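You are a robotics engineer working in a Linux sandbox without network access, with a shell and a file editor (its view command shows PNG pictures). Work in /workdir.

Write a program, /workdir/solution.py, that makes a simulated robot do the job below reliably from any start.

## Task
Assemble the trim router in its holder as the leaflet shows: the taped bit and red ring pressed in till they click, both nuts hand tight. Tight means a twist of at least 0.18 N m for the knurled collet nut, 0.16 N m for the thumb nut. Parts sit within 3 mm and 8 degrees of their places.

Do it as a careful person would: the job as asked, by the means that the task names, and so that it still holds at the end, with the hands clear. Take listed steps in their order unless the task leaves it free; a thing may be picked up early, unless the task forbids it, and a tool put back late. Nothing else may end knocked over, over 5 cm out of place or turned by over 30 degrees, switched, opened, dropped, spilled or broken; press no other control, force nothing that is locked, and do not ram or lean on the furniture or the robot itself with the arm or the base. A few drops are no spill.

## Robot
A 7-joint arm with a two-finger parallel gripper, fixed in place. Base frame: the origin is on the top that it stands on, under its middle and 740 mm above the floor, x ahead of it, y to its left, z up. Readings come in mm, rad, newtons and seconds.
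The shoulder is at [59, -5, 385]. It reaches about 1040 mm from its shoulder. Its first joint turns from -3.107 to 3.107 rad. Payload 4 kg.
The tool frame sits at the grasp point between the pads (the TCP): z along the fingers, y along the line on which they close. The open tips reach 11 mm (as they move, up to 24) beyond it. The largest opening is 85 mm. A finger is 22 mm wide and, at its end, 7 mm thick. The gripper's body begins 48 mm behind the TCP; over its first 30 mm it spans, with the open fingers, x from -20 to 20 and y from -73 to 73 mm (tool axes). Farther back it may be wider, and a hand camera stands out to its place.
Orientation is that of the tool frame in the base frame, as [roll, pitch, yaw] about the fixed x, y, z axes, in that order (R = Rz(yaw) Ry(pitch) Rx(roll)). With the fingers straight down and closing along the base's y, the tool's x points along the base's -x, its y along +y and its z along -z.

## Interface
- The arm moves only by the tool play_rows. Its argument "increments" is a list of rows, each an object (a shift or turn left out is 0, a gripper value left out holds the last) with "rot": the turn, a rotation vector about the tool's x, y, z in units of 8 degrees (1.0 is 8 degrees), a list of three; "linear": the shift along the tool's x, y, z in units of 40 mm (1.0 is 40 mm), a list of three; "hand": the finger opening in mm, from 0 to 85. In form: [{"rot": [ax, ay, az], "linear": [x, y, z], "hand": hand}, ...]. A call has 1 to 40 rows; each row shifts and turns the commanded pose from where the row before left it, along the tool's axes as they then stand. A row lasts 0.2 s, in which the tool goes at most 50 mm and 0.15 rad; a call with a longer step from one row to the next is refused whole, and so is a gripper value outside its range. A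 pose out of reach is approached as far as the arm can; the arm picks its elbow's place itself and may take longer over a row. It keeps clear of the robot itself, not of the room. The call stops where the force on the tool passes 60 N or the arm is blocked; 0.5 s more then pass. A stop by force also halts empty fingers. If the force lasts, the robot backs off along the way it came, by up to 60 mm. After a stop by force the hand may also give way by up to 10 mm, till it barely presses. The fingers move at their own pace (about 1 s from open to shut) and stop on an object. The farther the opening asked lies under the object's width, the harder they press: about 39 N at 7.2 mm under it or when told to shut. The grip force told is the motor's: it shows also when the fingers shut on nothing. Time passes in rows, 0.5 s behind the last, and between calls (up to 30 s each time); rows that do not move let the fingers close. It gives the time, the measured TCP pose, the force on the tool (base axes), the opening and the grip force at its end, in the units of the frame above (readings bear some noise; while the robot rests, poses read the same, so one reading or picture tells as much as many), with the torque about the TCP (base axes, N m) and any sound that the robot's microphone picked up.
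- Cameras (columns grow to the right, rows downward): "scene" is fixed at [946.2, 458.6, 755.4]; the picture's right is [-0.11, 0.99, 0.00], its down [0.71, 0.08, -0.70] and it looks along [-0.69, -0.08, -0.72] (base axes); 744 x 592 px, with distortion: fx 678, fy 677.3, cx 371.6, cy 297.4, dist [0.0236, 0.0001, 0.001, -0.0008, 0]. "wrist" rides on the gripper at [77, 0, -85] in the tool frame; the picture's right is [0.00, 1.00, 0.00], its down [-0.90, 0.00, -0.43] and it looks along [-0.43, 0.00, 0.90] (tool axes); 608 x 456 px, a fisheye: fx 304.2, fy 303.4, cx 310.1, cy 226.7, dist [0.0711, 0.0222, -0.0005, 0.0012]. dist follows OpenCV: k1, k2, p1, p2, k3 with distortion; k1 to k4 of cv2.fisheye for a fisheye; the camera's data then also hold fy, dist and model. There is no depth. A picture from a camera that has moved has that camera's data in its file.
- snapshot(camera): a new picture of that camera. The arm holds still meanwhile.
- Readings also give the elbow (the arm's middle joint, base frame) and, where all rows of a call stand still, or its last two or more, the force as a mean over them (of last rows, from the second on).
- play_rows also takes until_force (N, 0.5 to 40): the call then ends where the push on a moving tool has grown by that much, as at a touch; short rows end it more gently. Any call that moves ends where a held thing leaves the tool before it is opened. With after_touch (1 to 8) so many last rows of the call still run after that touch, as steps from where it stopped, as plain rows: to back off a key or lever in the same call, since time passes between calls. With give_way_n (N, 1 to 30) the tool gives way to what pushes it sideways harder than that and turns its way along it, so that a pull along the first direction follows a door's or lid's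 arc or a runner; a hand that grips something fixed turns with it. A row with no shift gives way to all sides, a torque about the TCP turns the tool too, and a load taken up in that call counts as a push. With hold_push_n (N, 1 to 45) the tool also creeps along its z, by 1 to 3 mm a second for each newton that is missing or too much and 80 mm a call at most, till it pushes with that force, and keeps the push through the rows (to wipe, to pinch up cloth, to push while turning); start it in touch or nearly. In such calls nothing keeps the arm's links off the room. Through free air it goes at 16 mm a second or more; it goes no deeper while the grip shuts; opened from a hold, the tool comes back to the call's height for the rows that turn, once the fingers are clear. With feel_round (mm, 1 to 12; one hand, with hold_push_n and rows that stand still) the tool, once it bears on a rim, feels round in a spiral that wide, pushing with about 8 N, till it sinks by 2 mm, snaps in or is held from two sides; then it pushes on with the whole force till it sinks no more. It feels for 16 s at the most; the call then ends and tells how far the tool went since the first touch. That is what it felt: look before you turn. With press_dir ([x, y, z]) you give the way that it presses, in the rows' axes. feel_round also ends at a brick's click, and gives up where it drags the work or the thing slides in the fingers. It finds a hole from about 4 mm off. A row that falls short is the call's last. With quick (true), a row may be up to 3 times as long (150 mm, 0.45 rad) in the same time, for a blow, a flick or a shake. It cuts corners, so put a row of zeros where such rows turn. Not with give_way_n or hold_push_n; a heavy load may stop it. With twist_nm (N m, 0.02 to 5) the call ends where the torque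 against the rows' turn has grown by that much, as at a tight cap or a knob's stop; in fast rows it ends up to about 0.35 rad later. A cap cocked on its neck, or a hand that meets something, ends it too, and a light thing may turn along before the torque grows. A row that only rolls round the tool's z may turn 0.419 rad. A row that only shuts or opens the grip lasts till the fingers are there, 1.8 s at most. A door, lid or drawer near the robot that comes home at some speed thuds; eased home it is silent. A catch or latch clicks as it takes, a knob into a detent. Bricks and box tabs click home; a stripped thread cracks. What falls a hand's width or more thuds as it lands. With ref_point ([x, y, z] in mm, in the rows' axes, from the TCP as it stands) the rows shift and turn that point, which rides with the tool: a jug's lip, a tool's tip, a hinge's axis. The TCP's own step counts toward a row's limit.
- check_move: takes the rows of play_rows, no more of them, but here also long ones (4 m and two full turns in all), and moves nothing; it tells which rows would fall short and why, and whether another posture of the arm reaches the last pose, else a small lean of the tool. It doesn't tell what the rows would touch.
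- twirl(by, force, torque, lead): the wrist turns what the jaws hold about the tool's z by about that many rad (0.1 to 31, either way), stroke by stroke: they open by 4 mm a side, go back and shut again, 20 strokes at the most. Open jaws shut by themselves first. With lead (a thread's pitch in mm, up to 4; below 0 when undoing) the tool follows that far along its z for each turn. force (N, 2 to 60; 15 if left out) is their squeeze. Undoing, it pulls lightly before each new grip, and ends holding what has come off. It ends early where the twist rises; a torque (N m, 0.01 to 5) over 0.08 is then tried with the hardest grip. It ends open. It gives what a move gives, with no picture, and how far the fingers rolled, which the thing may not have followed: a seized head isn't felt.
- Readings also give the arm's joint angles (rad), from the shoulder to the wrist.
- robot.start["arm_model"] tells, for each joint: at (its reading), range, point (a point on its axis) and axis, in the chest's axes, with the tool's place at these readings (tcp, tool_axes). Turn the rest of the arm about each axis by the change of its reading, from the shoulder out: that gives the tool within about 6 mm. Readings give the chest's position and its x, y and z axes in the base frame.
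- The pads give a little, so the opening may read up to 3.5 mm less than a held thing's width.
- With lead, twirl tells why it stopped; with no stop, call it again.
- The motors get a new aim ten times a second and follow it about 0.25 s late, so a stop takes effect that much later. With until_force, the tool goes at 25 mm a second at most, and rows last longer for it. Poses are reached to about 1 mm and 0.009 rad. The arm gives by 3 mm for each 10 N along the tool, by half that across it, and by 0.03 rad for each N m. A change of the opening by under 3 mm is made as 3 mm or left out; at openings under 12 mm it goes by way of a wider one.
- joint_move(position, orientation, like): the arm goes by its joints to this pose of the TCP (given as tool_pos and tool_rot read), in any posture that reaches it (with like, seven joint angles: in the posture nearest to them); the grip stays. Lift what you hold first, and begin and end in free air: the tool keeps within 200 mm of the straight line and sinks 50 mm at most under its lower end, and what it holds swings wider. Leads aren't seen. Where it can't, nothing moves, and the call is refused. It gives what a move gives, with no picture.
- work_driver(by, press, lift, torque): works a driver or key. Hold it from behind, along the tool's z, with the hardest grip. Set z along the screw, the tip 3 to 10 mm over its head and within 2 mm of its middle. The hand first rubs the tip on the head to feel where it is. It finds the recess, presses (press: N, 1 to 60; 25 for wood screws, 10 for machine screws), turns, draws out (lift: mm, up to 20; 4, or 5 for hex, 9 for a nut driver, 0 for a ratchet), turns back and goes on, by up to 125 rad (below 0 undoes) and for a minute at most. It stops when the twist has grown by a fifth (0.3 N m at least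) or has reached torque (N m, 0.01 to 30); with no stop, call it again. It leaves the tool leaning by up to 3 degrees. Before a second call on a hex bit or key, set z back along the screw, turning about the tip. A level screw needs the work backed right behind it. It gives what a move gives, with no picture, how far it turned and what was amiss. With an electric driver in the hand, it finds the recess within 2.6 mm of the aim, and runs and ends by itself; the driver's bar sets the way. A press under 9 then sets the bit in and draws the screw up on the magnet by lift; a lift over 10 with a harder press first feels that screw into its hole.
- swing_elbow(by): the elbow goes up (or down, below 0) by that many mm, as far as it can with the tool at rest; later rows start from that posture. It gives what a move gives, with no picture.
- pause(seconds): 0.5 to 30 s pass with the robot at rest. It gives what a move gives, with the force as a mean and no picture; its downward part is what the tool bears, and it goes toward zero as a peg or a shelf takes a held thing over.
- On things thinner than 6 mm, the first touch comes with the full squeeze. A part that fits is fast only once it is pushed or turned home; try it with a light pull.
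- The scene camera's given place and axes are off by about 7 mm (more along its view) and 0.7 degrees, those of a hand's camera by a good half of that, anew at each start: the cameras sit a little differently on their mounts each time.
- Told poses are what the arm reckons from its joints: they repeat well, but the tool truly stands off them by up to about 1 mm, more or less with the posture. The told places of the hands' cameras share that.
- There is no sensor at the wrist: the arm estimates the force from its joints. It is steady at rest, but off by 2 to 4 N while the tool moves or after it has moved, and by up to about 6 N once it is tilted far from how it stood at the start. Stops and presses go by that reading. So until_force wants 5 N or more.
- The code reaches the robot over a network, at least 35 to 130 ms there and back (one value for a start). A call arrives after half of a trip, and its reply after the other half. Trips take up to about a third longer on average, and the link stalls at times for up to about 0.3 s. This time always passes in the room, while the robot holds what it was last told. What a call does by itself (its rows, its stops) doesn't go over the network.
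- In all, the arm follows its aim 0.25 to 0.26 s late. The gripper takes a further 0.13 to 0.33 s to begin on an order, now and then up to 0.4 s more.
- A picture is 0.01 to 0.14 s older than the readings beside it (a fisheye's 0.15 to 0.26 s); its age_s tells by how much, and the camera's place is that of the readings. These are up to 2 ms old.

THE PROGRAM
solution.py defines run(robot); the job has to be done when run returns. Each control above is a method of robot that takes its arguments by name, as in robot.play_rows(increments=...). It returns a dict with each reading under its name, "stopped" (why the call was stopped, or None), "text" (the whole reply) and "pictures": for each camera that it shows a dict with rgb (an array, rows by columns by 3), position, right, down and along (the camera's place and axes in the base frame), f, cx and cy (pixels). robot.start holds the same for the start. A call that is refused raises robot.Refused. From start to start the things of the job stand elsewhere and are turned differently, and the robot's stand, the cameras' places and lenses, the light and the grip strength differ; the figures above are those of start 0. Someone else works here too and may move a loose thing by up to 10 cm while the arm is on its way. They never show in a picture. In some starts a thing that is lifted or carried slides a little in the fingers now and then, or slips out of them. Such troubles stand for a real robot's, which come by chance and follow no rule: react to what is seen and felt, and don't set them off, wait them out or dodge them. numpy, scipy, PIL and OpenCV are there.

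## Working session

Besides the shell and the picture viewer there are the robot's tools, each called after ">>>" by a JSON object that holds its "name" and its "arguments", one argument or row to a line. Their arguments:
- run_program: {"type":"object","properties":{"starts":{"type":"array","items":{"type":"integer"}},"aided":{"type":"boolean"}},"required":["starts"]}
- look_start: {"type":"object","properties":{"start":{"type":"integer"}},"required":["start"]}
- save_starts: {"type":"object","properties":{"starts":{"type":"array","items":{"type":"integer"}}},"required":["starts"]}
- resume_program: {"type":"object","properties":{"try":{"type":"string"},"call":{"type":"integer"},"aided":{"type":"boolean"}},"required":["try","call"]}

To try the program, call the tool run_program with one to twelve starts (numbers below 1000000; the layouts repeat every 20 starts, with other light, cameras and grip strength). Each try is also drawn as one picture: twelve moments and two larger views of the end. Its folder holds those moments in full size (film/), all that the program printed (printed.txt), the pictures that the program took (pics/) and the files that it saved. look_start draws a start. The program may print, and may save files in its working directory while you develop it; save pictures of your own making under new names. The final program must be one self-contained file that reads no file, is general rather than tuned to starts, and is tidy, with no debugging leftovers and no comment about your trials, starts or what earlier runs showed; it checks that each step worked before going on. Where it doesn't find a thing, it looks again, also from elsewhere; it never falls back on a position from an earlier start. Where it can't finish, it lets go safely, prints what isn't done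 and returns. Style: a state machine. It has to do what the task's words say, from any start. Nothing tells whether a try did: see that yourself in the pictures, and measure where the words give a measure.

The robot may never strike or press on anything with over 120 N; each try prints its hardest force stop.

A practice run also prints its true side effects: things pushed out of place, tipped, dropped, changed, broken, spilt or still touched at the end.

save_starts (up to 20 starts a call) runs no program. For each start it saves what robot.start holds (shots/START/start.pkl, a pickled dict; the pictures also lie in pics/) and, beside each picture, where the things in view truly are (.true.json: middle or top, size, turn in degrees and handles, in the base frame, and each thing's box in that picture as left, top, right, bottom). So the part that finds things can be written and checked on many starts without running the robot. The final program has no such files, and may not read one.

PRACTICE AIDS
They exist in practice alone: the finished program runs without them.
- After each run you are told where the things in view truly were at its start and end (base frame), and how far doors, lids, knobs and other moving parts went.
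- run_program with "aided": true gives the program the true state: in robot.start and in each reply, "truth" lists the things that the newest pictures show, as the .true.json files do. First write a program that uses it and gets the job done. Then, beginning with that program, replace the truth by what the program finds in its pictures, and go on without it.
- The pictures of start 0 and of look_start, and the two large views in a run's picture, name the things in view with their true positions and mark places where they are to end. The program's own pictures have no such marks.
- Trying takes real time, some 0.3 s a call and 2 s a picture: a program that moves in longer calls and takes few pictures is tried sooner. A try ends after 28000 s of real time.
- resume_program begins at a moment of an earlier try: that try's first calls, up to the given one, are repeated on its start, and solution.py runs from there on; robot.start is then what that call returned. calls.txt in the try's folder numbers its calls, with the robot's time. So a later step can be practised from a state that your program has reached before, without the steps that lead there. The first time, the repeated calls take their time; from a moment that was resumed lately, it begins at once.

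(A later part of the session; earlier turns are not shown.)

```bash
cd /workdir; cat src/c_arm.py src/d_parts.py
```

```text
# -------------------------------------------------------------------------- arm

SHOULDER = np.array([60.0, 0.0, 385.0])
UPPER_ARM, FOREARM, HAND = 421.0, 314.5, 309.5
FULL_REACH = 722.0
HEADROOM = 118.0
CAMERA = (77, 0, -85)


class Setback(Exception):
    """Something did not go as planned."""


def tool_pose(at, heading, lean=(0, 0, 0)):
    """The tool pointing down with its camera toward `heading`, then leant by a rotation vector."""
    return frame(at, lean) @ turned(Z, heading) @ turned(X, np.pi)


def bearing(point):
    return np.arctan2(point[1] - SHOULDER[1], point[0] - SHOULDER[0])


def stance_of(pose):
    """A tool pose as the wrist's bearing, radius and height, the lean about x and y, and the roll."""
    wrist = placed(pose, -HAND * Z)
    axis = np.cross(-Z, pose[:3, 2])
    lean = axis * np.arctan2(norm(axis), -pose[2, 2]) / max(norm(axis), 1e-9)
    roll = wrapped(yaw_of(frame(turn=-lean) @ pose) - bearing(wrist))
    return np.array([bearing(wrist), norm((wrist - SHOULDER)[:2]), wrist[2], *lean[:2], roll])


def pose_of(stance):
    azimuth, radius, height, *lean, roll = stance
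    wrist = (SHOULDER[0] + radius * np.cos(azimuth), SHOULDER[1] + radius * np.sin(azimuth), height)
    return tool_pose(wrist, azimuth + roll, (*lean, 0)) @ frame(HAND * Z)


def reachable(pose):
    """Whether the arm, with its elbow up, takes this tool pose well inside its joint ranges."""
    wrist = placed(pose, -HAND * Z) - SHOULDER
    reach = norm(wrist)
    if not 249 < reach <= FULL_REACH or norm(wrist[:2]) < 170:
        return False
    side = np.cross(Z, wrist) / norm(wrist[:2])
    rise = np.arccos((UPPER_ARM ** 2 + reach ** 2 - FOREARM ** 2) / (2 * UPPER_ARM * reach))
    forearm = (wrist - placed(turned(side, -rise), wrist * UPPER_ARM / reach)) / FOREARM
    hinge = np.cross(forearm, pose[:3, 2])
    hinge *= np.copysign(1, hinge @ side) / max(norm(hinge), 1e-9)
    return (forearm @ pose[:3, 2] > np.cos(1.85) and -hinge @ pose[:3, 1] > np.cos(2.8)
            and abs(stance_of(pose)[5]) < 2.8)


def line(start, goal, step=45.0, turn=0.13):
    """Poses in even steps on the straight way from `start` to `goal`."""
    shift, swing = goal[:3, 3] - start[:3, 3], turn_of(inverse(start) @ goal)
    count = int(max(norm(shift) / step, norm(swing) / turn)) + 1
    return [frame(shift * share) @ start @ frame(turn=swing * share)
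            for share in np.arange(1, count + 1) / count]


def sweep(start, goal):
    """Poses on the way from one stance to another, drawn in where the arm is too short."""
    change = goal - start
    length = (norm(change[:3] * (max(start[1], goal[1]), 1, 1)) + HAND * norm(change[3:5])) / 40
    count = int(max(length, (abs(change[0] + change[5]) + norm(change[3:5])) / 0.13)) + 1
    stances = start + np.outer(np.arange(1, count + 1) / count, change)
    longest = np.sqrt(np.maximum((FULL_REACH + 2) ** 2 - (stances[:, 2] - SHOULDER[2]) ** 2, 0))
    stances[:, 1] = np.minimum(stances[:, 1], longest)
    return [pose_of(stance) for stance in [*stances, stances[-1]]]


class Arm:
    """Moves the tool and knows what it holds: `load` is a body in the tool frame, or None."""

    def __init__(self, robot):
        self.robot, self.mount, self.load, self.clicks = robot, np.eye(4), None, 0
        self.note(robot.start)

    def note(self, reply):
        self.reply = reply
        self.pose = frame(reply["tool_pos"],
                          Rotation.from_euler("xyz", reply["tool_rot"]).as_rotvec())
        self.aim = self.pose
        self.width, self.joints = reply["gripper_width"], reply["joint angles"]
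        self.force = np.array(reply.get("mean force", reply["ft_force"]))
        self.clicks += any(sound in str(reply.get("heard")) for sound in ("snap", "click"))
        return reply["stopped"]

    def grips(self, width):
        return self.reply["finger_force"] > 8 and abs(self.width - width) < 3.5

    def hand(self, pose=None, width=None):
        return Body(hand_shape(round(self.width if width is None else width)),
                    self.pose if pose is None else pose)

    def held(self, pose=None):
        return Body(self.load.shape, (self.pose if pose is None else pose) @ self.load.pose)

    def gap(self, pose, obstacles, floor=0):
        """How much room the hand and its load have at this pose."""
        bodies = [self.hand(pose)] + ([self.held(pose)] if self.load else [])
        return min(body.gap(obstacles, floor) for body in bodies)

    def clear(self, poses, obstacles, room, floor=0):
        return all(self.gap(pose, obstacles, floor) > room
                   for ends in itertools.pairwise(poses) for pose in line(*ends, 22))

    def play(self, poses, **options):
        """Goes through these poses, a row each. Returns why it was stopped, or None.

        Rows count from the commanded pose, round which the readings scatter; `aim` follows it.
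        """
        steps = [inverse(a) @ b for a, b in itertools.pairwise([self.aim, *poses])]
        rows = [{"linear": (step[:3, 3].round(4) / 40).tolist(),
                 "rot": (turn_of(step).round(7) / (8 * DEGREE)).tolist()} for step in steps]
        for first in range(0, len(rows), 40):
            stopped = self.note(self.robot.play_rows(increments=rows[first:first + 40], **options))
            if stopped:
                return stopped
        miss = inverse(poses[-1]) @ self.pose
        if norm(miss[:3, 3]) < 1.6 and norm(turn_of(miss)) < 0.015:
            self.aim = poses[-1] @ frame(0.3 * miss[:3, 3], 0.3 * turn_of(miss))
        return None

    def follow(self, poses):
        """Goes through free air and comes to rest."""
        stopped = self.play(poses + poses[-1:])
        if stopped or (self.load and self.reply["finger_force"] < 3):
            raise Setback(f"the move ended early ({stopped or 'the grip went slack'})")

    def go(self, goal, step=45.0):
        self.follow(line(self.aim, goal, step))

    def travel(self, goal, obstacles):
        """Takes the lowest way to the goal that is clear of the obstacles."""
        start, end = stance_of(self.pose), stance_of(goal)
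        start[5] = self.joints[6] + wrapped(start[5] - self.joints[6])
        if abs(placed(turned(Z, -start[0]), self.reply["elbow"] - SHOULDER)[1]) > 140:
            self.note(self.robot.swing_elbow(by=200))
        room = [min(self.gap(pose, obstacles), 18) - 2.5 for pose in (self.pose, goal)]
        floor = HEADROOM if norm((goal - self.pose)[:2, 3]) > 130 else 0
        for height in (0, *range(400, 760, 30)):
            above = [np.r_[s[:2], max(s[2], height), s[3:]] for s in (start, end)]
            up, over, down = (sweep(*ends) for ends in itertools.pairwise([start, *above, end]))
            if (self.clear([up[-1], *over], obstacles, 18 if height else min(room), floor)
                    and self.clear([self.pose, *up], obstacles, room[0])
                    and self.clear([over[-1], *down], obstacles, room[1])):
                return self.follow(up + over + down)
        raise Setback("there is no clear way")

    def feel(self, goal, force=6.0, step=4.0):
        """Goes slowly toward the goal and tells whether it touched something on the way."""
        stopped = self.play(line(self.aim, goal, step) + [goal], until_force=force)
        if self.load and self.reply["finger_force"] < 3:
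            raise Setback("the part slipped out of the fingers")
        return bool(stopped)

    def push(self, depth):
        """Sets the commanded pose deeper along the tool; the arm's give turns that into force."""
        aim = self.aim @ frame(Z * depth)
        stopped = self.note(self.robot.play_rows(increments=[{"linear": [0, 0, depth / 40]}, {}]))
        if not stopped:
            self.aim = aim

    def back_off(self, pose):
        self.go(raised(pose, 5), 8)

    def set_hand(self, width):
        aim, row = self.aim, {"hand": float(np.clip(width, 0, 85))}
        self.note(self.robot.play_rows(increments=[row]))
        self.aim = aim

    def shot(self):
        picture = self.robot.snapshot(camera="wrist")["pictures"]["wrist"]
        return Shot(picture, self.mount, self.hand())


# ------------------------------------------------------------------------ parts

@dataclass(eq=False)
class Part:
    """A part to be fitted.

    It belongs at `seat` in the frame of its `mate`. Counted from there, it first meets the mate
    at the height `entry` and has gone in far enough to be let go at the height `inside`.
    The pads take it across `width` at `pinch`, and their tips go `bite` mm lower.
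    `sides` is the number of turns in which it fits, 0 for a round part.
    A part that clicks is pressed with the fingers `press` mm apart; a nut is tight at `twist`.
    """
    name: str
    shape: Shape
    mate: str
    seat: tuple
    entry: float
    inside: float
    width: float
    pinch: tuple
    bite: float
    sides: int = 0
    grips: tuple = tuple(np.arange(24) * np.pi / 12)
    lies: bool = False
    press: float = None
    twist: float = None


LENGTHWISE, CROSSWISE = (0, np.pi), (np.pi / 2, -np.pi / 2)
STEPS = (
    Part("collet", COLLET, "motor", (0, 0, 144), 18, 9, 11.5, (0, 0, 19), 4.5),
    Part("collet nut", COLLET_NUT, "motor", (0, 0, 152), 15, 6.5, 25.6, (0, 0, 10), 7.5, twist=0.18),
    Part("bit", BIT, "motor", (0, 0, 144), 26.5, 15, 13.6, (0, 0, 35), 5.5, lies=True, press=0),
    Part("collar", COLLAR, "motor", (0, 0, 81.2), 56, 41, 59.1, (0, 0, 11), 3, 1),
    Part("base", BASE, "motor", (15.2, 0, 95), 42, 2.5, 58, (-8, 0, 83), 6, 1, LENGTHWISE),
    Part("sole plate", PLATE, "base", (0, 0, 86), 32, 2.5, 58, (0, 0, 3), 2, 1, LENGTHWISE),
    Part("ring", RING, "sole plate", (-15.1, 0, 0), 6, 7.5, 31, (0, 0, 3), 2.1, press=18),
    Part("fence", FENCE, "base", (38, 0, 92), 26, 2.5, 24, (0, 0, 7), 5, 2, CROSSWISE),
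    Part("thumb nut", THUMB_NUT, "base", (38, 0, 106), 12, 8.5, 27, (0, 0, 8), 5.5, twist=0.16),
)

# The loose things, the easiest to tell first, with the ways they rest: as laid out, then toppled.
STANDING, ON_REST = np.eye(4), frame(16 * Z)
LOOSE = {
    "base": (BASE, [STANDING]),
    "collar": (COLLAR, [STANDING]),
    "sole plate": (PLATE, [ON_REST, STANDING]),
    "ring": (RING, [ON_REST, STANDING]),
    "block": (BLOCK, [STANDING]),
    "fence": (FENCE, [STANDING]),
    "thumb nut": (THUMB_NUT, [STANDING, frame(13.5 * Z, Y * np.pi / 2)]),
    "collet nut": (COLLET_NUT, [STANDING, frame(12.8 * Z, Y * np.pi / 2), frame(18.3 * Z, Y * np.pi)]),
    "bit": (BIT, [frame(3.8 * Z, Y * 84.3 * DEGREE)]),
    "collet": (COLLET, [STANDING, frame(5.75 * Z, Y * np.pi / 2)]),
}


def upright(body):
    return tilt_of(body.pose) < 20 * DEGREE


def seats(part, mate):
    """The poses in which the part is assembled."""
    count = part.sides or 24
    return [mate.pose @ frame(part.seat, Z * 2 * np.pi * i / count) for i in range(count)]


# --------------------------------------------------------------------- planning

# Ways to take a part: the tool's lean and its skew to the part, in degrees, and its shift aside.
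STRAIGHT = [(0, 0, 0)]
SLANTED = [(45, 0, 0), (-38, 0, 0)]
AWKWARD = sorted(itertools.product((0, 10, -10, 20, -20, 32, -32, 45, -38), (0, 15, -15, 30, -30),
                                   (0, 6, -6)),
                 key=lambda way: abs(way[0]) + 1.5 * abs(way[1]) + 2 * abs(way[2]))


@dataclass
class Plan:
    """How a part is to be moved: to its seat if `final`, else to a better place on the table.

    `approach` and `grasp` are the tool in the part's frame before and after the fingers shut.
    """
    approach: np.ndarray
    grasp: np.ndarray
    opening: float
    room: float
    goal: np.ndarray = None
    final: bool = False


def grasp_at(point, heading, lean, aside, width, bite):
    """The tool leant about its closing axis, with its lowest corner `bite` mm under the point."""
    aside = np.clip(aside + np.sign(lean) * max(0, 11 - 0.7 * bite / max(abs(np.sin(lean)), 0.01)),
                    -7, 7)
    beyond = (bite - 11 * abs(np.sin(lean)) + aside * np.sin(lean)) / np.cos(lean)
    return tool_pose(point, heading) @ turned(Y, lean) @ frame((aside, 0, beyond - tip_reach(width)))


def room_for(tool, width, obstacles, rise=60):
    """The hand's room on the way down to a tool pose; below zero if it can't get there."""
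    if not (reachable(tool) and reachable(raised(tool, rise))):
        return -1.0
    hands = [Body(hand_shape(round(width)), raised(tool, height))
             for height in np.linspace(0, rise, 4)]
    if hands[0].skin[:, 2].min() < 0.3:
        return -1.0
    return min(hand.gap(obstacles, floor=-30) for hand in hands)


def pick_ups(part, body, obstacles, ways):
    """Plans, still without a goal, that get the fingers round the part as it stands or lies."""
    point = placed(body.pose, part.pinch)
    if upright(body):
        headings, bite = yaw_of(body.pose) + np.array(part.grips), part.bite
    else:
        headings = np.arctan2(body.pose[1, 2], body.pose[0, 2]) + np.array(LENGTHWISE)
        bite = min(point[2] - 1.2, 7)
    for lean, skew, aside in ways:
        if skew and len(headings) > 2:
            continue
        depth = max(bite, min(part.pinch[2] - 1.2, 4)) if lean else bite
        plans = []
        for heading in headings:
            grasp, tool = (grasp_at(point, heading + turn * DEGREE, lean * DEGREE, aside,
                                    part.width, depth) for turn in (0, skew))
            span = part.width / np.cos(skew * DEGREE) + 30 * np.tan(abs(skew) * DEGREE)
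            for opening in (span + 14, span + 7) if span < 78 else ():
                room = room_for(tool, min(opening, 85), obstacles)
                if room > 1.5:
                    plans.append(Plan(inverse(body.pose) @ tool, inverse(body.pose) @ grasp,
                                      min(opening, 85), room))
                    break
        yield from sorted(plans, key=lambda plan: -min(plan.room, 12))


def plan_seating(part, body, mate, obstacles):
    """The best plan that takes the part straight to its seat, or None."""
    if not (upright(body) or part.lies):
        return None
    options = []
    for plan in pick_ups(part, body, obstacles, STRAIGHT if upright(body) else SLANTED):
        first = stance_of(body.pose @ plan.approach)
        for goal in seats(part, mate) if plan.grasp[2, 2] < 0 else ():
            tool = goal @ plan.grasp
            if reachable(tool) and reachable(raised(tool, part.entry + 40)):
                last = stance_of(tool)
                cost = (0.5 * abs(first[5]) + abs(last[5]) + 0.3 * abs(first[5] - last[5])
                        + abs(last[1] - 480) / 100 - min(plan.room, 15) / 4
                        + 3 * abs(plan.grasp[0, 0]) * (part.shape is COLLAR))
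                options.append((cost, replace(plan, goal=goal, final=True)))
    axis = mate.pose[:2, 3]
    around = [other for other in obstacles if norm(other.pose[:2, 3] - axis) > 60]
    for _, plan in sorted(options, key=lambda option: option[0]):
        if room_for(plan.goal @ plan.grasp, plan.opening, around, part.entry + 40) > 10:
            return plan
    return None


def righted(part, body, plan):
    """The part, set on the table at the origin, after a quarter turn toward upright if need be."""
    pose = body.pose
    if not (upright(body) or part.lies):
        hinge = (pose @ plan.grasp)[:3, 1]
        pose = min((turned(hinge, angle) @ pose for angle in (np.pi / 2, -np.pi / 2)),
                   key=lambda flipped: tilt_of(flipped) + (flipped @ plan.grasp)[2, 2] / 2)
    lifted = Body(part.shape, pose)
    return frame(-np.r_[lifted.middle[:2], lifted.skin[:, 2].min()]) @ pose


def plan_set_down(part, body, plan, mate, obstacles, spots):
    """The plan completed by a spot on the table from which the part can be seated, or None."""
    level = righted(part, body, plan)
    spots = sorted(spots, key=lambda spot: norm((spot - body.middle)[:2])
                   + 2 * abs(norm((spot - SHOULDER)[:2]) - 500))
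    free = (spot for spot in spots
            if min(other.distance(spot + 5 * Z) for other in obstacles) > part.shape.radius + 22)
    for spot in itertools.islice(free, 0, 60, 3):
        goals = [frame(spot, Z * yaw) @ level for yaw in np.arange(12) * np.pi / 6]
        for goal in sorted(goals, key=lambda goal: abs(stance_of(goal @ plan.grasp)[5])):
            there = Body(part.shape, goal)
            if room_for(goal @ plan.grasp, plan.opening, obstacles) < 10:
                continue
            if upright(there) or part.lies:
                onward = plan_seating(part, there, mate, obstacles)
                if onward is None or onward.room < 10:
                    continue
            return replace(plan, goal=goal, final=False)
    return None


def plan_move(part, body, mate, obstacles, spots):
    """A plan for the part's next move: to its seat if it can be, else to where it is regripped."""
    plan = plan_seating(part, body, mate, obstacles)
    pick_up = itertools.islice(pick_ups(part, body, obstacles, AWKWARD), 12)
    while plan is None and (first := next(pick_up, None)):
        plan = plan_set_down(part, body, first, mate, obstacles, spots)
    if plan is None:
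        raise Setback("the fingers can't get at it")
    return plan
```

```bash
cd /workdir; cat src/e_bench.py src/f_job.py
```

```text
# ------------------------------------------------------------------------ bench

class Bench:
    """What stands where, as the cameras have shown it. `fitted` names what the router holds."""

    def __init__(self, arm):
        self.arm = arm
        self.things = {"stand": Body(STAND, np.eye(4))}
        self.fitted = ["motor"]
        self.spots = []

    def but(self, *names):
        return [body for name, body in self.things.items() if name not in names]

    @property
    def axis(self):
        return self.things["motor"].pose[:3, 3]

    @property
    def top(self):
        return max(self.things[name].skin[:, 2].max() for name in self.fitted)

    def view(self, point, distance, offset, through=(), facing=None):
        """A picture of a point from `distance` mm behind it, with the TCP `offset` mm aside.

        The things named in `through` may stand in the line of sight.
        """
        arm, azimuth, options = self.arm, bearing(point), []
        outward = np.array([np.sin(azimuth), -np.cos(azimuth), 0])
        for lean, roll, farther in itertools.product((0, 15, -15, 30, -30, 42), range(-150, 151, 15),
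                                                     (0, 40, 90, 150)):
            pose = tool_pose(point, azimuth + roll * DEGREE, outward * lean * DEGREE)
            if facing is None:
                swing = abs(roll * DEGREE - arm.joints[6]) + 0.3 * abs(roll * DEGREE)
            else:
                swing = 2 * abs(wrapped(azimuth + roll * DEGREE - facing))
            options.append((swing + abs(lean) / 8 + farther / 12,
                            pose @ frame((offset, 0, -distance - farther))))
        for _, pose in sorted(options, key=lambda option: option[0]):
            sight = np.linspace(point, placed(pose, CAMERA), 40)[4:]
            if (reachable(pose) and arm.gap(pose, self.but()) > 14
                    and all(body.distance(sight).min() > 5 for body in self.but(*through))):
                arm.travel(pose, self.but())
                return arm.shot()
        raise Setback("there is no place to look from")

    def looks_for_holder(self):
        """Pictures to look for the holder in: those at hand, then with the hand turned on the spot."""
        arm = self.arm
        yield [Shot(picture) for picture in arm.robot.start["pictures"].values()]
        here = stance_of(arm.pose)
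        for roll, lean in itertools.product((0, 1.2, 2.4, -1.2, -2.4), (0, 25 * DEGREE)):
            heading = here[0] + roll
            stance = np.r_[here[:3], -lean * np.sin(heading), lean * np.cos(heading), roll]
            if reachable(pose_of(stance)) and arm.gap(pose_of(stance), self.but()) > 20:
                arm.travel(pose_of(stance), self.but())
                yield [arm.shot(), Shot(arm.robot.snapshot(camera="scene")["pictures"]["scene"])]

    def place_motor(self, holder):
        self.things.update(holder=holder, motor=Body(MOTOR, holder.pose))

    def circle(self):
        """Pictures from all round the motor: six from high up, then four from close by."""
        arm, shots, sure = self.arm, [], False
        side = DEGREE * np.copysign(1, arm.joints[6])
        stations = [(roll, 110, 300) for roll in (140, 85, 30, -30, -85, -140)]
        stations += [(-100, -76, 215), (-30, 25, 205), (40, -76, 215), (110, 25, 205)]
        for roll, offset, height in stations:
            heading = bearing(self.axis) + side * roll
            at = self.axis + offset * np.array([np.cos(heading), np.sin(heading), 0]) + height * Z
            pose = tool_pose(at, bearing(at) + side * roll)
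            if arm.gap(pose, self.but()) > 15 and (sure or offset > 100):
                arm.travel(pose, self.but())
                shots.append(arm.shot())
                if not sure and (sure := find_holder(shots[-1:])):
                    self.place_motor(sure)
        if not sure:
            raise Setback("the motor is not where it seemed to be")
        return shots

    def survey(self):
        """Finds the motor, sets the hand camera right by it, and finds all the rest."""
        holder = next(filter(None, map(find_holder, self.looks_for_holder())), None)
        if holder is None:
            raise Setback("the motor is not to be seen")
        self.place_motor(holder)
        shots = self.circle()
        holder, motor = self.things["holder"], self.things["motor"]
        mount = calibrate(shots, holder, motor)
        if min(holder.match, motor.match) < 0.45:
            raise Setback("the pictures of the motor don't agree")
        self.arm.mount = mount
        ribs = [fit(Body(RIB, motor.pose @ turned(Z, i * np.pi / 2)), shots, (1, 1, 0, 0, 0, 0),
                    [Body(Shape(*MOTOR.solids[:3]), motor.pose)]) for i in range(4)]
        quarters = np.argmax([rib.match for rib in ribs])
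        self.things["motor"] = fit(Body(MOTOR, motor.pose @ turned(Z, quarters * np.pi / 2)), shots,
                                   (1, 1, 0, 0, 0, 0.03))
        if leaflet := find_leaflet(shots, self.axis):
            self.things["leaflet"] = leaflet
        for name, (shape, attitudes) in LOOSE.items():
            if body := detect(shape, attitudes[:1], shots, self.axis, 500, self.but(name)):
                self.things[name] = body
        for name in LOOSE.keys() - self.things.keys():
            self.look_for(name, self.axis, needed=name != "block")
        self.add_rest(shots)
        self.mark_out()

    def add_rest(self, shots):
        """Finds the rest, which lies lengthwise under the sole plate."""
        plate = self.things["sole plate"]
        if plate.pose[2, 3] > 10:
            self.things["rest"] = max(
                (fit(Body(REST, plate.pose @ frame((shift, 0, -16))), shots[:6], (3, 1, 0, 0, 0, 0),
                     self.but("rest")) for shift in range(-36, 37, 6)), key=lambda rest: rest.match)

    def mark_out(self):
        """Takes the table to be no larger than what stands on it, with a wall right behind."""
        standing = self.but("stand", "wall", "leaflet")
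        hull = cv2.convexHull(np.vstack([body.skin[:, :2] for body in standing]).astype(np.float32))
        grid = self.axis[:2] + np.array(list(itertools.product(range(-500, 500, 25), repeat=2)))
        self.spots = [np.r_[spot, 0] for spot in grid if cv2.pointPolygonTest(hull, spot, True) > 20]
        if leaflet := self.things.get("leaflet"):
            sides = [self.things["holder"].pose @ turned(Z, i * np.pi / 2) for i in range(4)]
            axes = max(sides, key=lambda side: side[:3, 1] @ leaflet.pose[:3, 1])
            back = max(placed(inverse(axes), body.skin)[:, 1].max() for body in [leaflet, *standing])
            self.things["wall"] = Body(WALL, axes @ frame(back * Y))

    def look_for(self, name, place, needed=True):
        """Finds a loose thing anew from high up: round this place first, then all over the bench."""
        self.things.pop(name, None)
        shape, attitudes = LOOSE[name]
        around = [self.axis + placed(turned(Z, bearing(self.axis) + i * np.pi / 3), 230 * X)
                  for i in range(6)]
        for centre in [place * (1, 1, 0), *sorted(around, key=lambda other: norm(other - place))]:
            try:
                shots = [self.view(centre, 250, offset, self.things, bearing(centre) + roll)
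                         for roll, offset in ((-1.4, 20), (0, -60), (1.4, 20))]
            except Setback:
                continue
            if body := detect(shape, attitudes, shots, centre, 280, self.but()):
                self.things[name] = body
                return
        if needed:
            raise Setback(f"the {name} is not to be seen")

    def keep_track(self, shot, but):
        """Finds the loose things again that this picture misses in their places; True if any."""
        missed = []
        for name in (LOOSE.keys() & self.things.keys()) - {*self.fitted, but}:
            body, others = self.things[name], self.but(name)
            coat = Body(body.shape.coat, body.pose)
            if (shot.pixel_size(body.middle) < 1.1 and shot.shows(coat.skin[::5], others).mean() > 0.8
                    and paint_share(body, [shot], others) < 0.15):
                missed.append(name)
        for name in missed:
            self.look_for(name, self.things[name].middle, needed=False)
        return bool(missed)

    def measure(self, part):
        """A close picture of a loose part, which is found in it; None if it isn't there."""
        body = self.things[part.name]
        shot = self.view(placed(body.pose, part.pinch), 100 if part.shape is BASE else 85, -65,
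                         [part.name])
        others = self.but(part.name)
        attitude = frame(-body.pose[:3, 3] * (1, 1, 0)) @ body.pose
        body = detect(part.shape, [attitude], [shot], body.middle, part.shape.radius + 45, others)
        if body is None:
            return None
        if part.shape is COLLAR:
            body = turned_to_slit(body, [shot])
        self.things[part.name] = fit(body, [shot], resting_spread(part, body), others)
        return shot


def resting_spread(part, body):
    """How a part that rests on something may differ from its estimate."""
    return 4, 4, 0.4, 0, 0, 0.1 * bool(part.sides or not upright(body))


# ---------------------------------------------------------------- state machine

SETBACKS_PER_STEP = 8
TWIST_MARGIN = 0.16
PRESS_LIMIT = 48.0


class State(enum.Enum):
    SURVEY = "survey"
    FIND = "find"
    PICK = "pick"
    SET_DOWN = "set_down"
    CARRY = "carry"
    SEAT = "seat"
    INSPECT = "inspect"
    PRESS = "press"
    TIGHTEN = "tighten"
    RECOVER = "recover"
    FINISH = "finish"


class Job:
    """The state machine. Each state is a method that returns the next state."""

    def __init__(self, robot):
        self.robot, self.arm = robot, Arm(robot)
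        self.bench = Bench(self.arm)
        self.todo = list(STEPS)
        self.plan = self.close_up = None
        self.fastened, self.setbacks = False, 0

    @property
    def part(self):
        return self.todo[0]

    @property
    def mate(self):
        return self.bench.things[self.part.mate]

    def run(self):
        state = State.SURVEY
        while state is not None:
            try:
                state = getattr(self, state.value)()
            except (Setback, self.robot.Refused) as trouble:
                print(f"{self.part.name}, {state.value}: {trouble}")
                self.setbacks += 1
                state = State.RECOVER if self.setbacks <= SETBACKS_PER_STEP else State.FINISH

    def tool_for(self, height):
        """The tool's pose that holds the part this high above the plan's goal."""
        return raised(self.plan.goal, height) @ inverse(self.arm.load.pose)

    def height(self):
        return self.arm.held().middle[2] - placed(self.plan.goal, self.part.shape.middle)[2]

    def let_go(self, pose):
        """Opens the fingers, leaving the part at this pose, and lifts them off it."""
        arm = self.arm
        body = self.bench.things[self.part.name] = Body(self.part.shape, pose)
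        arm.load = None
        arm.set_hand(self.plan.opening)
        self.lift(max(body.skin[:, 2].max(), self.bench.top * self.plan.final))

    def lift(self, level):
        """Raises the empty hand well above a level and opens it wide."""
        arm = self.arm
        arm.go(raised(arm.aim, max(0, level + 22 - arm.hand().skin[:, 2].min())))
        arm.set_hand(85)

    def check_grip(self):
        """Measures how the part lies in the fingers; returns the picture."""
        arm = self.arm
        shot, expected = arm.shot(), arm.held()
        held = fit(expected, [shot], (1.5, 0.3, 0.3, 0, 0.02, 0), axes=arm.pose)
        self.slid = (held, expected)
        return shot

    # The states

    def survey(self):
        self.arm.set_hand(85)
        self.bench.survey()
        return State.FIND

    def find(self):
        part, bench = self.part, self.bench
        if part.name not in bench.things:
            bench.look_for(part.name, bench.axis)
        self.close_up = bench.measure(part)
        if self.close_up is None:
            bench.look_for(part.name, bench.things[part.name].middle)
            raise Setback("it was not in its place")
        if bench.keep_track(self.close_up, part.name):
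            raise Setback("things round it were moved")
        body = bench.things[part.name]
        obstacles = bench.but(part.name, *["rest"] * bool(body.skin[:, 2].min() > 10))
        self.plan = plan_move(part, body, self.mate, obstacles, bench.spots)
        return State.PICK

    def pick(self):
        arm, part, plan, bench = self.arm, self.part, self.plan, self.bench
        body, others = bench.things[part.name], bench.but(part.name)
        sunk = body.skin[:, 2].max() - arm.hand(body.pose @ plan.approach, plan.opening).skin[:, 2].min()
        for opening in (85, plan.opening):
            if arm.hand(hover := raised(body.pose @ plan.approach, sunk + 22), opening).gap(others) > 3:
                break
        if opening < 85:
            arm.set_hand(opening)
        arm.travel(hover, bench.but())
        shots = [self.close_up, arm.shot()]
        again = fit(body, shots[1:], resting_spread(part, body), others)
        if again.match < 0.3 or norm(again.middle - body.middle) > 2.5:
            raise Setback("it has moved")
        body = bench.things[part.name] = fit(body, shots, resting_spread(part, body), others)
        tool = body.pose @ plan.approach
        arm.set_hand(plan.opening)
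        arm.go(raised(tool, sunk + 5))
        if arm.feel(raised(tool, 3)) or arm.feel(tool):
            if arm.pose[2, 3] - tool[2, 3] > 2.5:
                raise Setback("the fingers met something on the way down")
            arm.go(raised(arm.pose, 0.8))
        arm.set_hand(part.width - 9)
        if not arm.grips(part.width):
            raise Setback("the fingers missed it")
        local = inverse(arm.pose) @ tool @ inverse(plan.grasp)
        local[1, 3] -= placed(local, part.pinch)[1]
        arm.load = Body(part.shape, local)
        del bench.things[part.name]
        arm.go(raised(arm.pose, 35), 20)
        self.check_grip()
        return State.CARRY if plan.final else State.SET_DOWN

    def set_down(self):
        arm = self.arm
        arm.travel(self.tool_for(30), self.bench.but())
        self.check_grip()
        arm.go(self.tool_for(8))
        arm.feel(self.tool_for(-4), step=2)
        self.let_go(self.plan.goal)
        return State.FIND

    def carry(self):
        arm, bench = self.arm, self.bench
        above = bench.top + 20 - self.plan.goal[2, 3]
        arm.travel(self.tool_for(above), bench.but())
        self.check_grip()
        arm.go(self.tool_for(self.part.entry + 7))
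        return State.SEAT

    def seat(self):
        arm, part, plan = self.arm, self.part, self.plan
        shot = self.check_grip()
        self.over = shot
        goal, lowest = plan.goal, part.inside - 4.5
        pivot = frame(self.bench.axis)
        for i in range(16):
            aside = 0.6 * np.sqrt(i) * np.array([np.cos(2.4 * i), np.sin(2.4 * i), 0])
            swing = bool(part.sides) * (0, 1.5, -1.5)[i % 3] * DEGREE
            plan.goal = frame(aside) @ pivot @ turned(Z, swing) @ inverse(pivot) @ goal
            arm.go(self.tool_for(min(self.height(), part.entry) + 3))
            arm.feel(self.tool_for(lowest), step=2)
            if self.height() < part.inside:
                self.fastened = False
                self.let_go(raised(goal, 0))
                return State.INSPECT
        raise Setback("it does not go in")

    def inspect(self):
        part, bench = self.part, self.bench
        things, router = bench.things, [*bench.fitted, part.name]
        point = bench.axis + Z * max(bench.top, things[part.name].skin[:, 2].max())
        shots = [bench.view(point, 40, 35, router, yaw_of(things["motor"].pose) - np.pi / 2),
                 bench.view(point, 50, -50, router)]
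        for name in dict.fromkeys([part.mate, *(step.mate for step in self.todo[1:2])]):
            if name != part.name:
                things[name] = fit(things[name], shots, (1, 1, 0, 0, 0, 0.03), bench.but(name))
        seat = min(seats(part, self.mate),
                   key=lambda pose: norm(turn_of(inverse(pose) @ things[part.name].pose)))
        spread = (1, 1, 2, 0.03, 0.03, 0.03 * bool(part.sides))
        body = max((fit(Body(part.shape, raised(seat, height)), shots, spread, bench.but(part.name))
                    for height in np.arange(0, part.entry + 3, 2.5)), key=lambda body: body.match)
        things[part.name] = body
        miss = body.middle - placed(seat, part.shape.middle)
        askew = norm(turn_of(inverse(seat) @ body.pose))
        self.report = (miss, askew, body.match)
        if body.match < 0.35 or norm(miss[:2]) > 2 or askew > 6 * DEGREE:
            raise Setback("it does not sit in its place")
        if part.press is not None and not self.fastened and miss[2] < min(part.inside, part.entry - 2):
            return State.PRESS
        if part.twist and not self.fastened and miss[2] < part.inside:
            return State.TIGHTEN
        if abs(miss[2]) > 1.6:
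            raise Setback("it is not home")
        bench.fitted.append(self.todo.pop(0).name)
        self.setbacks = 0
        return State.FIND if self.todo else State.FINISH

    def over_part(self, tips, width, roll):
        """Brings the tool down the part's axis till its tips are at this height; that pose."""
        arm, bench = self.arm, self.bench
        at = np.r_[bench.things[self.part.name].middle[:2], tips + tip_reach(width)]
        tool = tool_pose(at, bearing(at) + roll)
        top = max(bench.top, bench.things[self.part.name].skin[:, 2].max())
        arm.travel(raised(tool, top + 22 - tips), bench.but())
        arm.set_hand(width)
        arm.go(raised(tool, max(0, bench.things[self.part.name].skin[:, 2].max() + 4 - tips)))
        return tool

    def press(self):
        arm, part = self.arm, self.part
        tool = self.over_part(self.bench.things[part.name].skin[:, 2].max(), part.press, 0)
        clicks = arm.clicks
        arm.feel(raised(tool, -part.inside - 4), step=2)
        push = arm.aim
        for _ in range(20):
            if arm.clicks > clicks or arm.force[2] > PRESS_LIMIT:
                break
            arm.push(2.2)
        self.fastened = arm.clicks > clicks or arm.force[2] > PRESS_LIMIT
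        arm.back_off(push)
        self.lift(self.bench.top + 10)
        return State.INSPECT

    def tighten(self):
        arm, part = self.arm, self.part
        tips = placed(self.bench.things[part.name].pose, part.pinch)[2] - part.bite + 1
        if arm.feel(self.over_part(tips, part.width + 14, 1.0)):
            raise Setback("the fingers don't get round it")
        stops = 0
        for _ in range(9):
            stopped = arm.note(self.robot.twirl(by=12, force=15, torque=part.twist + TWIST_MARGIN,
                                                lead=1.0))
            stops = stops + 1 if "torque" in (stopped or "") else 0
            if stops == 2:
                self.fastened = True
                break
        self.lift(self.bench.things[part.name].skin[:, 2].max())
        return State.INSPECT

    def recover(self):
        arm, part, bench = self.arm, self.part, self.bench
        if not bench.spots:
            return State.SURVEY
        if arm.load and arm.grips(part.width):
            raise Setback("still holding")
        if arm.load:
            place, arm.load = arm.held().middle, None
            self.lift(arm.pose[2, 3])
            bench.look_for(part.name, place)
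        else:
            arm.set_hand(max(arm.width, self.plan.opening if self.plan else 0))
            self.lift(arm.pose[2, 3])
        return State.FIND

    def finish(self):
        arm = self.arm
        arm.go(raised(arm.pose, 60))
        if self.todo:
            print("Not done:", ", ".join(part.name for part in self.todo))
        else:
            print("The router is assembled.")
        return None


def run(robot):
    Job(robot).run()
```

```bash
cd /workdir/dev; cat mk.sh sm.sh lg.sh; cat devlib.py w1.py load.py p1.py
```

```text
#!/bin/bash
# mk.sh files... [CK=run:n]
cd /workdir/dev; cat ../src/[a-y]_*.py devlib.py "$@" > ../solution.py
if [ -n "$CK" ]; then echo "null=None; true=True; false=False; CKN=${CK#*:}; CK=$(cat ../runs/${CK%:*}/ck_${CK#*:}.json)" >> ../solution.py; fi
python -m py_compile ../solution.py
#!/bin/bash
cd /workdir; for d in $(ls -d runs/$1*/); do echo "## $d"; python - $d <<'P'
import sys,re
out='';last=None
for l in open(sys.argv[1]+'log.txt'):
    l=l.strip()
    if l.startswith('#'): continue
    if m:=re.match(r'> (.*) (\w+) @(\d+)',l):
        if m[1]!=last: out+=f" |{m[1].upper()}@{m[3]}"; last=m[1]
        if m[2] in('recover','set_down','nudge'): out+=f" {m[2]}@{m[3]}"
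    else: out+=' '+re.sub(r'\s+',' ',l).replace('; the commanded pose is now the measured one','').replace('missing set()','').replace('[ ','[').replace(', ',',')
print(out[:int(__import__('os').environ.get('W',2200))])
P
done
#!/bin/bash
cd /workdir; d=${1:+$(ls -d runs/$1*/ | head -1)}; d=${d:-$(ls -d runs/*/ | tail -1)}
sed "s/stopped in row \([0-9]*\): the force on the tool changed.*/TOUCH\1/; s/play_ //; s/'//g; s/until_force/uf/; s/, /,/g" ${d}log.txt | sed "s/ M=\[[^]]*\]//; s/ q3567=[^ ]*//; s/ t=[0-9]*//" | grep -v "${V:-snap [0-9]}" | cut -c1-${W:-230}


# ---- development only
import pickle as _pickle, time as _time
np.set_printoptions(precision=2, suppress=True, linewidth=220)
LOG = {'shots': [], 'truth': {}, 'tag': ''}
def show(p): return f"{p[:3,3]} yaw {np.degrees(yaw_of(p)):.2f} tilt {np.degrees(tilt_of(p)):.2f}"
_LOGF = open('log.txt', 'w')
_print = print
def log(*a): _print(*a, file=_LOGF); _LOGF.flush()
class Spy:
    """logs every call"""
    def __init__(s, robot):
        s._r = robot; s.start = robot.start; s.Refused = robot.Refused; s.n = 0; s.last = robot.start
        s._truth(robot.start)
        for c, p in (robot.start.get('pictures') or {}).items(): s._keep(c, p, robot.start)
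    def _truth(s, o):
        for t in o.get('truth') or []: LOG['truth'][t['name']] = t
    def _keep(s, cam, p, o):
        LOG['shots'].append(dict(p, cam=cam, n=s.n, tag=LOG['tag'], tool_pos=s.last['tool_pos'], tool_rot=s.last['tool_rot'], w=s.last['gripper_width'], truth=o.get('truth')))
    def __getattr__(s, name):
        def call(**kw):
            o = getattr(s._r, name)(**kw); s.n += 1; s._truth(o)
            if name == 'snapshot':
                s._keep(kw['camera'], o['pictures'][kw['camera']], o)
                log(f"  #{s.n} snap {len(LOG['shots'])-1} {LOG['tag']}"); return o
            if name == 'check_move':
                log(f"  #{s.n} check {o['text']}"); return o
            s.last = o
            k = {a: b for a, b in kw.items() if a != 'increments'}
            if 'increments' in kw:
                k['n'] = len(kw['increments'])
                if 'hand' in kw['increments'][0]: k['hand'] = round(kw['increments'][0]['hand'], 1)
            known = ('text','pictures','truth','time','tool_pos','tool_rot','ft_force','moment','gripper_width','finger_force','joint angles','stopped','elbow','chest position','chest axes','mean force',"joints allow a turn about the tool's z of")
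            extra = {a: b for a, b in o.items() if a not in known and not a.startswith('stopped in row')}
            q = o['joint angles']
            log(f"  #{s.n} {name[:5]} {k} t={o['time']:.0f} p={o['tool_pos']} F={o['ft_force']} M={o['moment']} w={o['gripper_width']}/{o['finger_force']} q3567={q[2]:.1f},{q[4]:.1f},{q[5]:.1f},{q[6]:.1f} {(o['stopped'] or '')[:110]} {extra or ''}")
            return o
        return call
def save_shots():
    out = []
    for p in LOG['shots']:
        p = dict(p); p['rgb'] = cv2.imencode('.png', p['rgb'])[1]; out.append(p)
    _pickle.dump(out, open('shots.pkl', 'wb'))
NAMES = {'collet': 'brass collet', 'collet nut': 'knurled collet nut', 'bit': 'taped groove bit', 'collar': 'depth collar', 'base': 'trimmer base', 'sole plate': 'sole plate', 'ring': 'insert ring', 'fence': 'edge fence', 'thumb nut': 'thumb nut', 'motor': 'trimmer motor', 'block': 'shank block', 'rest': 'ribbed rest', 'leaflet': 'leaflet'}
SHAPES = dict([('block', BLOCK), ('rest', REST), ('leaflet', LEAFLET), ('wall', WALL), ('stand', STAND), ('motor', MOTOR), ('holder', HOLDER)] + [(p.name, p.shape) for p in STEPS])
def tr(name):
    t = LOG['truth'].get(NAMES[name]); return t and f"T[{t['centre']} y{t['yaw']:.0f} t{t['tilt']}]"
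def print(*a): log('!!', *a); PRINTED.append(' '.join(map(str, a)))
PRINTED = []
class DevJob(Job):
    def dump(s):
        import json
        b = s.bench; p = s.plan
        d = {'mount': s.arm.mount.tolist(), 'fitted': list(b.fitted), 'b': {k: x.pose.tolist() for k, x in b.things.items()}, 'load': s.arm.load and s.arm.load.pose.tolist(),
             'spots': [x.tolist() for x in b.spots], 'fastened': bool(s.fastened), 'p': p and [p.approach.tolist(), p.grasp.tolist(), float(p.opening), float(p.room), p.goal.tolist(), p.final]}
        return d
    def restore(s, d):
        b = s.bench; s.arm.mount = np.array(d['mount']); b.fitted = d['fitted']; s.todo = list(STEPS[len(b.fitted) - 1:]); s.fastened = d['fastened']
        b.things = {k: Body(SHAPES[k], np.array(p)) for k, p in d['b'].items()}; b.spots = [np.array(x) for x in d['spots']]
        if d['load']: s.arm.load = Body(s.part.shape, np.array(d['load']))
        if d['p']: s.plan = Plan(*[np.array(x) if isinstance(x, list) else x for x in d['p']])
    def check_grip(s, *a, **k):
        before = s.arm.load.pose.copy(); n = len(LOG['shots'])
        out = super().check_grip(*a, **k)
        LOG['shots'][n].update(load=before, part=s.part.name, mount=s.arm.mount, after=s.arm.load.pose.copy())
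        held, expected = s.slid; t = LOG['truth'].get(NAMES[s.part.name]); R = s.arm.pose[:3, :3]
        if norm(held.middle - expected.middle) > 1.2 or held.match < 0.5 or (t and norm(np.array(t['centre']) - expected.middle) > 2): log(f"= grip {n} shift", (held.middle - expected.middle) @ R, f"pitch {np.degrees(turn_of(held.pose @ inverse(expected.pose)) @ R[:, 1]):.1f} m {held.match:.2f}", *(['true', ((np.array(t['centre']) - expected.middle) @ R).round(1), 't', t['tilt'], round(np.degrees(tilt_of(expected.pose)))] if t else []))
        return out
def _wrap(state):
    def call(s):
        import json
        name = s.part.name if s.todo else ''; LOG['tag'] = f"{name} {state.value}"
        d = s.dump(); d['state'] = state.value; json.dump(d, open(f'ck_{s.robot.n}.json', 'w'))
        log(f"> {LOG['tag']} @{s.robot.n}"); n0 = s.robot.n
        try: out = getattr(Job, state.value)(s)
        except Setback:
            if state is State.INSPECT: log(getattr(s, 'report', None))
            log(tr(name)); raise
        if state is State.SURVEY: log('missing', set(SHAPES) - set(s.bench.things))
        if state is State.FIND and s.plan:
            b = s.bench.things[name]; t = LOG['truth'].get(NAMES[name]); e = norm(b.middle - t['centre']) if t else 0; log(f"m{b.match:.2f}" + f" ERR{e:.0f}" * int(e > 2) + f" r{s.plan.room:.0f}" * int(s.plan.room < 8) + f" l{180 - np.degrees(tilt_of(b.pose @ s.plan.approach)):.0f}" * (not s.plan.final))
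        if state is State.INSPECT: log(f"({norm(s.report[0][:2]):.1f},z{s.report[0][2]:.1f},a{np.degrees(s.report[1]):.0f},m{s.report[2]:.2f})")
        if state is State.SEAT and s.robot.n - n0 > 6: log('CALLS', s.robot.n - n0)
        return out
    return call
for _s in State: setattr(DevJob, _s.value, _wrap(_s))
def run(robot):
    import traceback
    j = DevJob(Spy(robot))
    try:
        if 'CK' in globals():
            j.restore(CK); j.robot.n = CKN; first = State(CK['state'] if CK['state'] != 'pick' else 'find')
            j.survey = lambda: first
        j.run()
    except Exception: log(traceback.format_exc()); PRINTED.append('CRASH')
    finally: save_shots(); _print(PRINTED[-1])
import sys,pickle,time,json,glob,os
for f in sorted(glob.glob('/workdir/src/[a-y]_*.py')): exec(compile(open(f).read(),f,'exec'))
from PIL import Image, ImageDraw
np.set_printoptions(precision=2,suppress=True,linewidth=200)
def sheet(ims,cols,name,labels=None):
    w,h=ims[0].size; rows=(len(ims)+cols-1)//cols
    S=Image.new('RGB',(w*cols,h*rows))
    for i,im in enumerate(ims):
        S.paste(im,((i%cols)*w,(i//cols)*h))
        if labels: ImageDraw.Draw(S).text(((i%cols)*w+3,(i//cols)*h+3),str(labels[i]),fill=(255,255,0))
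    S.save('/workdir/pics/'+name)
def overlay(shot,bodies,others=(),size=400,half=None,centre=None,dots=True):
    c=bodies[0].middle if centre is None else centre; half=half or bodies[0].shape.radius*1.3
    uv=shot.project(c); h=half/shot.pixel_size(c)
    rgb=(255*(shot.picture['rgb']/255.)**.8).astype(np.uint8)
    im=Image.fromarray(rgb).transform((size,size),Image.EXTENT,(uv[0]-h+.5,uv[1]-h+.5,uv[0]+h+.5,uv[1]+h+.5),Image.BICUBIC); d=ImageDraw.Draw(im)
    for b in bodies if dots else []:
        o=Outline(shot,b,[x for x in list(bodies)+list(others) if x is not b]); o.snap(1.5)
        for u,a in zip((o.trace()[0]-uv+h)*size/(2*h),o.agreement()): d.rectangle([u[0]-.6,u[1]-.6,u[0]+.6,u[1]+.6],fill=(0,255,0) if a>.4 else (255,0,255))
    return im
def show(p): return f"{p[:3,3]} yaw {np.degrees(yaw_of(p)):.2f} tilt {np.degrees(tilt_of(p)):.2f}"
def shots_of(run):
    S=pickle.load(open(glob.glob(f'/workdir/runs/{run}*/shots.pkl')[0],'rb'))
    for p in S: p['rgb']=cv2.imdecode(p['rgb'],1)
    return S
def toolpose(p): return frame(p['tool_pos'],Rotation.from_euler('xyz',p['tool_rot']).as_rotvec())
def mkshot(p,mount=np.eye(4)):
    return Shot(p,mount,Body(hand_shape(round(p['w'])),toolpose(p))) if p['cam']=='wrist' else Shot(p)
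def ck(run,n):
    d=json.load(open(glob.glob(f'/workdir/runs/{run}*/ck_{n}.json')[0]))
    shapes = dict([('block', BLOCK), ('rest', REST), ('leaflet', LEAFLET), ('wall', WALL), ('stand', STAND), ('motor', MOTOR), ('holder', HOLDER)] + [(p.name, p.shape) for p in STEPS])
    return np.array(d['mount']),{k:Body(shapes[k],np.array(p)) for k,p in d['b'].items()}
SHAPES = dict([('block', BLOCK), ('rest', REST), ('leaflet', LEAFLET), ('wall', WALL), ('stand', STAND), ('motor', MOTOR), ('holder', HOLDER)] + [(p.name, p.shape) for p in STEPS])
PART={p.name:p for p in STEPS}
def state(run,n):
    f=max((f for f in glob.glob(f'/workdir/runs/{run}/ck_*.json') if int(f.split('_')[-1][:-5])<=n),key=lambda f:int(f.split('_')[-1][:-5]))
    d=json.load(open(f)); d['mount']=np.array(d['mount']); d['b']={k:Body(SHAPES[k],np.array(p)) for k,p in d['b'].items()}; d['spots']=[np.array(x) for x in d['spots']]
    if d['p']: d['p']=Plan(*[np.array(x) if isinstance(x,list) else x for x in d['p']])
    return d
def at_call(run,n):
    return [p for p in shots_of(run+'/../'+run) if p['n']<=n][-1]
def shots_of(run):
    S=pickle.load(open(glob.glob(f'/workdir/runs/{run}*/shots.pkl')[0] if '/' not in run else f'/workdir/runs/{run}/shots.pkl','rb'))
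    for p in S: p['rgb']=cv2.imdecode(p['rgb'],1)
    return S
def whole(shot,bodies=()):
    im=Image.fromarray((255*(shot.picture['rgb']/255.)**.8).astype(np.uint8)); d=ImageDraw.Draw(im)
    for b in bodies:
        for u in Outline(shot,b,[]).trace()[0]: d.point(tuple(u),fill=(0,255,0))
    return im
exec(open('load.py').read())
NAMES = {'collet': 'brass collet', 'collet nut': 'knurled collet nut', 'bit': 'taped groove bit', 'collar': 'depth collar', 'base': 'trimmer base', 'sole plate': 'sole plate', 'ring': 'insert ring', 'fence': 'edge fence', 'thumb nut': 'thumb nut', 'motor': 'trimmer motor', 'block': 'shank block', 'rest': 'ribbed rest', 'leaflet': 'leaflet'}
def lying(at, heading): return frame((at[0], at[1], 6.1), Z * heading) @ turned(Y, 84.3 * DEGREE) @ frame(-Z * 23)
D=pickle.load(open('D.pkl','rb'))
P={p.name:p for p in STEPS}
for s,d in sorted(D.items()):
    T=d['T']; b={'stand':Body(STAND,np.eye(4)),'motor':Body(MOTOR,d['motor']),'holder':Body(HOLDER,d['holder']),'wall':Body(WALL,d['holder']@frame(Y*360))}
    for n,sh in [('block', BLOCK), ('rest', REST), ('leaflet', LEAFLET)] + [(p.name, p.shape) for p in STEPS]:
        t=T[n]
        if t: b[n]=Body(sh,frame((*t['centre'][:2],16 if n in('sole plate','ring') else 0),Z*np.radians(t['yaw'])))
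    shots=[mkshot(p,d['mount']) for p in d['S'][2:]]; at=b['bit'].pose[:3,3]
    sh=min(shots,key=lambda x:norm(x.project(at)-x.centre))
    b['bit']=search(BIT,[lying(at,a) for a in np.arange(24)*np.pi/12],sh,4,(3,3,0,0,0,.3))
    pts=np.vstack([x.skin[:,:2] for n,x in b.items() if n not in('stand','wall','leaflet')]).astype(np.float32); hull=cv2.convexHull(pts)
    spots=[np.array([x,y,0.]) for x in range(-900,900,25) for y in range(-900,900,25) if cv2.pointPolygonTest(hull,(x,y),True)>20]
    out=[];t0=time.time()
    for p in STEPS:
        ob=[x for n,x in b.items() if n!=p.name and not(n=='rest' and p.name in('ring','sole plate'))]
        pl=plan_seating(p,b[p.name],b[p.mate],ob)
        if pl: out.append(f"{pl.room:.0f}")
        else:
            pl=plan_regrip(p,b[p.name],b[p.mate],ob,spots)
            if pl:
                tool=b[p.name].pose@pl.approach
                out.append(f"[{p.name} l{180-np.degrees(tilt_of(tool)):.0f} s{np.degrees(norm(turn_of(inverse(pl.approach)@pl.grasp))):.0f} r{pl.room:.0f} d{norm(pl.goal[:2,3]-b[p.name].pose[:2,3]):.0f}]")
            else: out.append(f'[{p.name} NONE]')
        b[p.name]=Body(p.shape,seats(p,b[p.mate])[0])
    print(s,*out,f"{time.time()-t0:.0f}s")
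```

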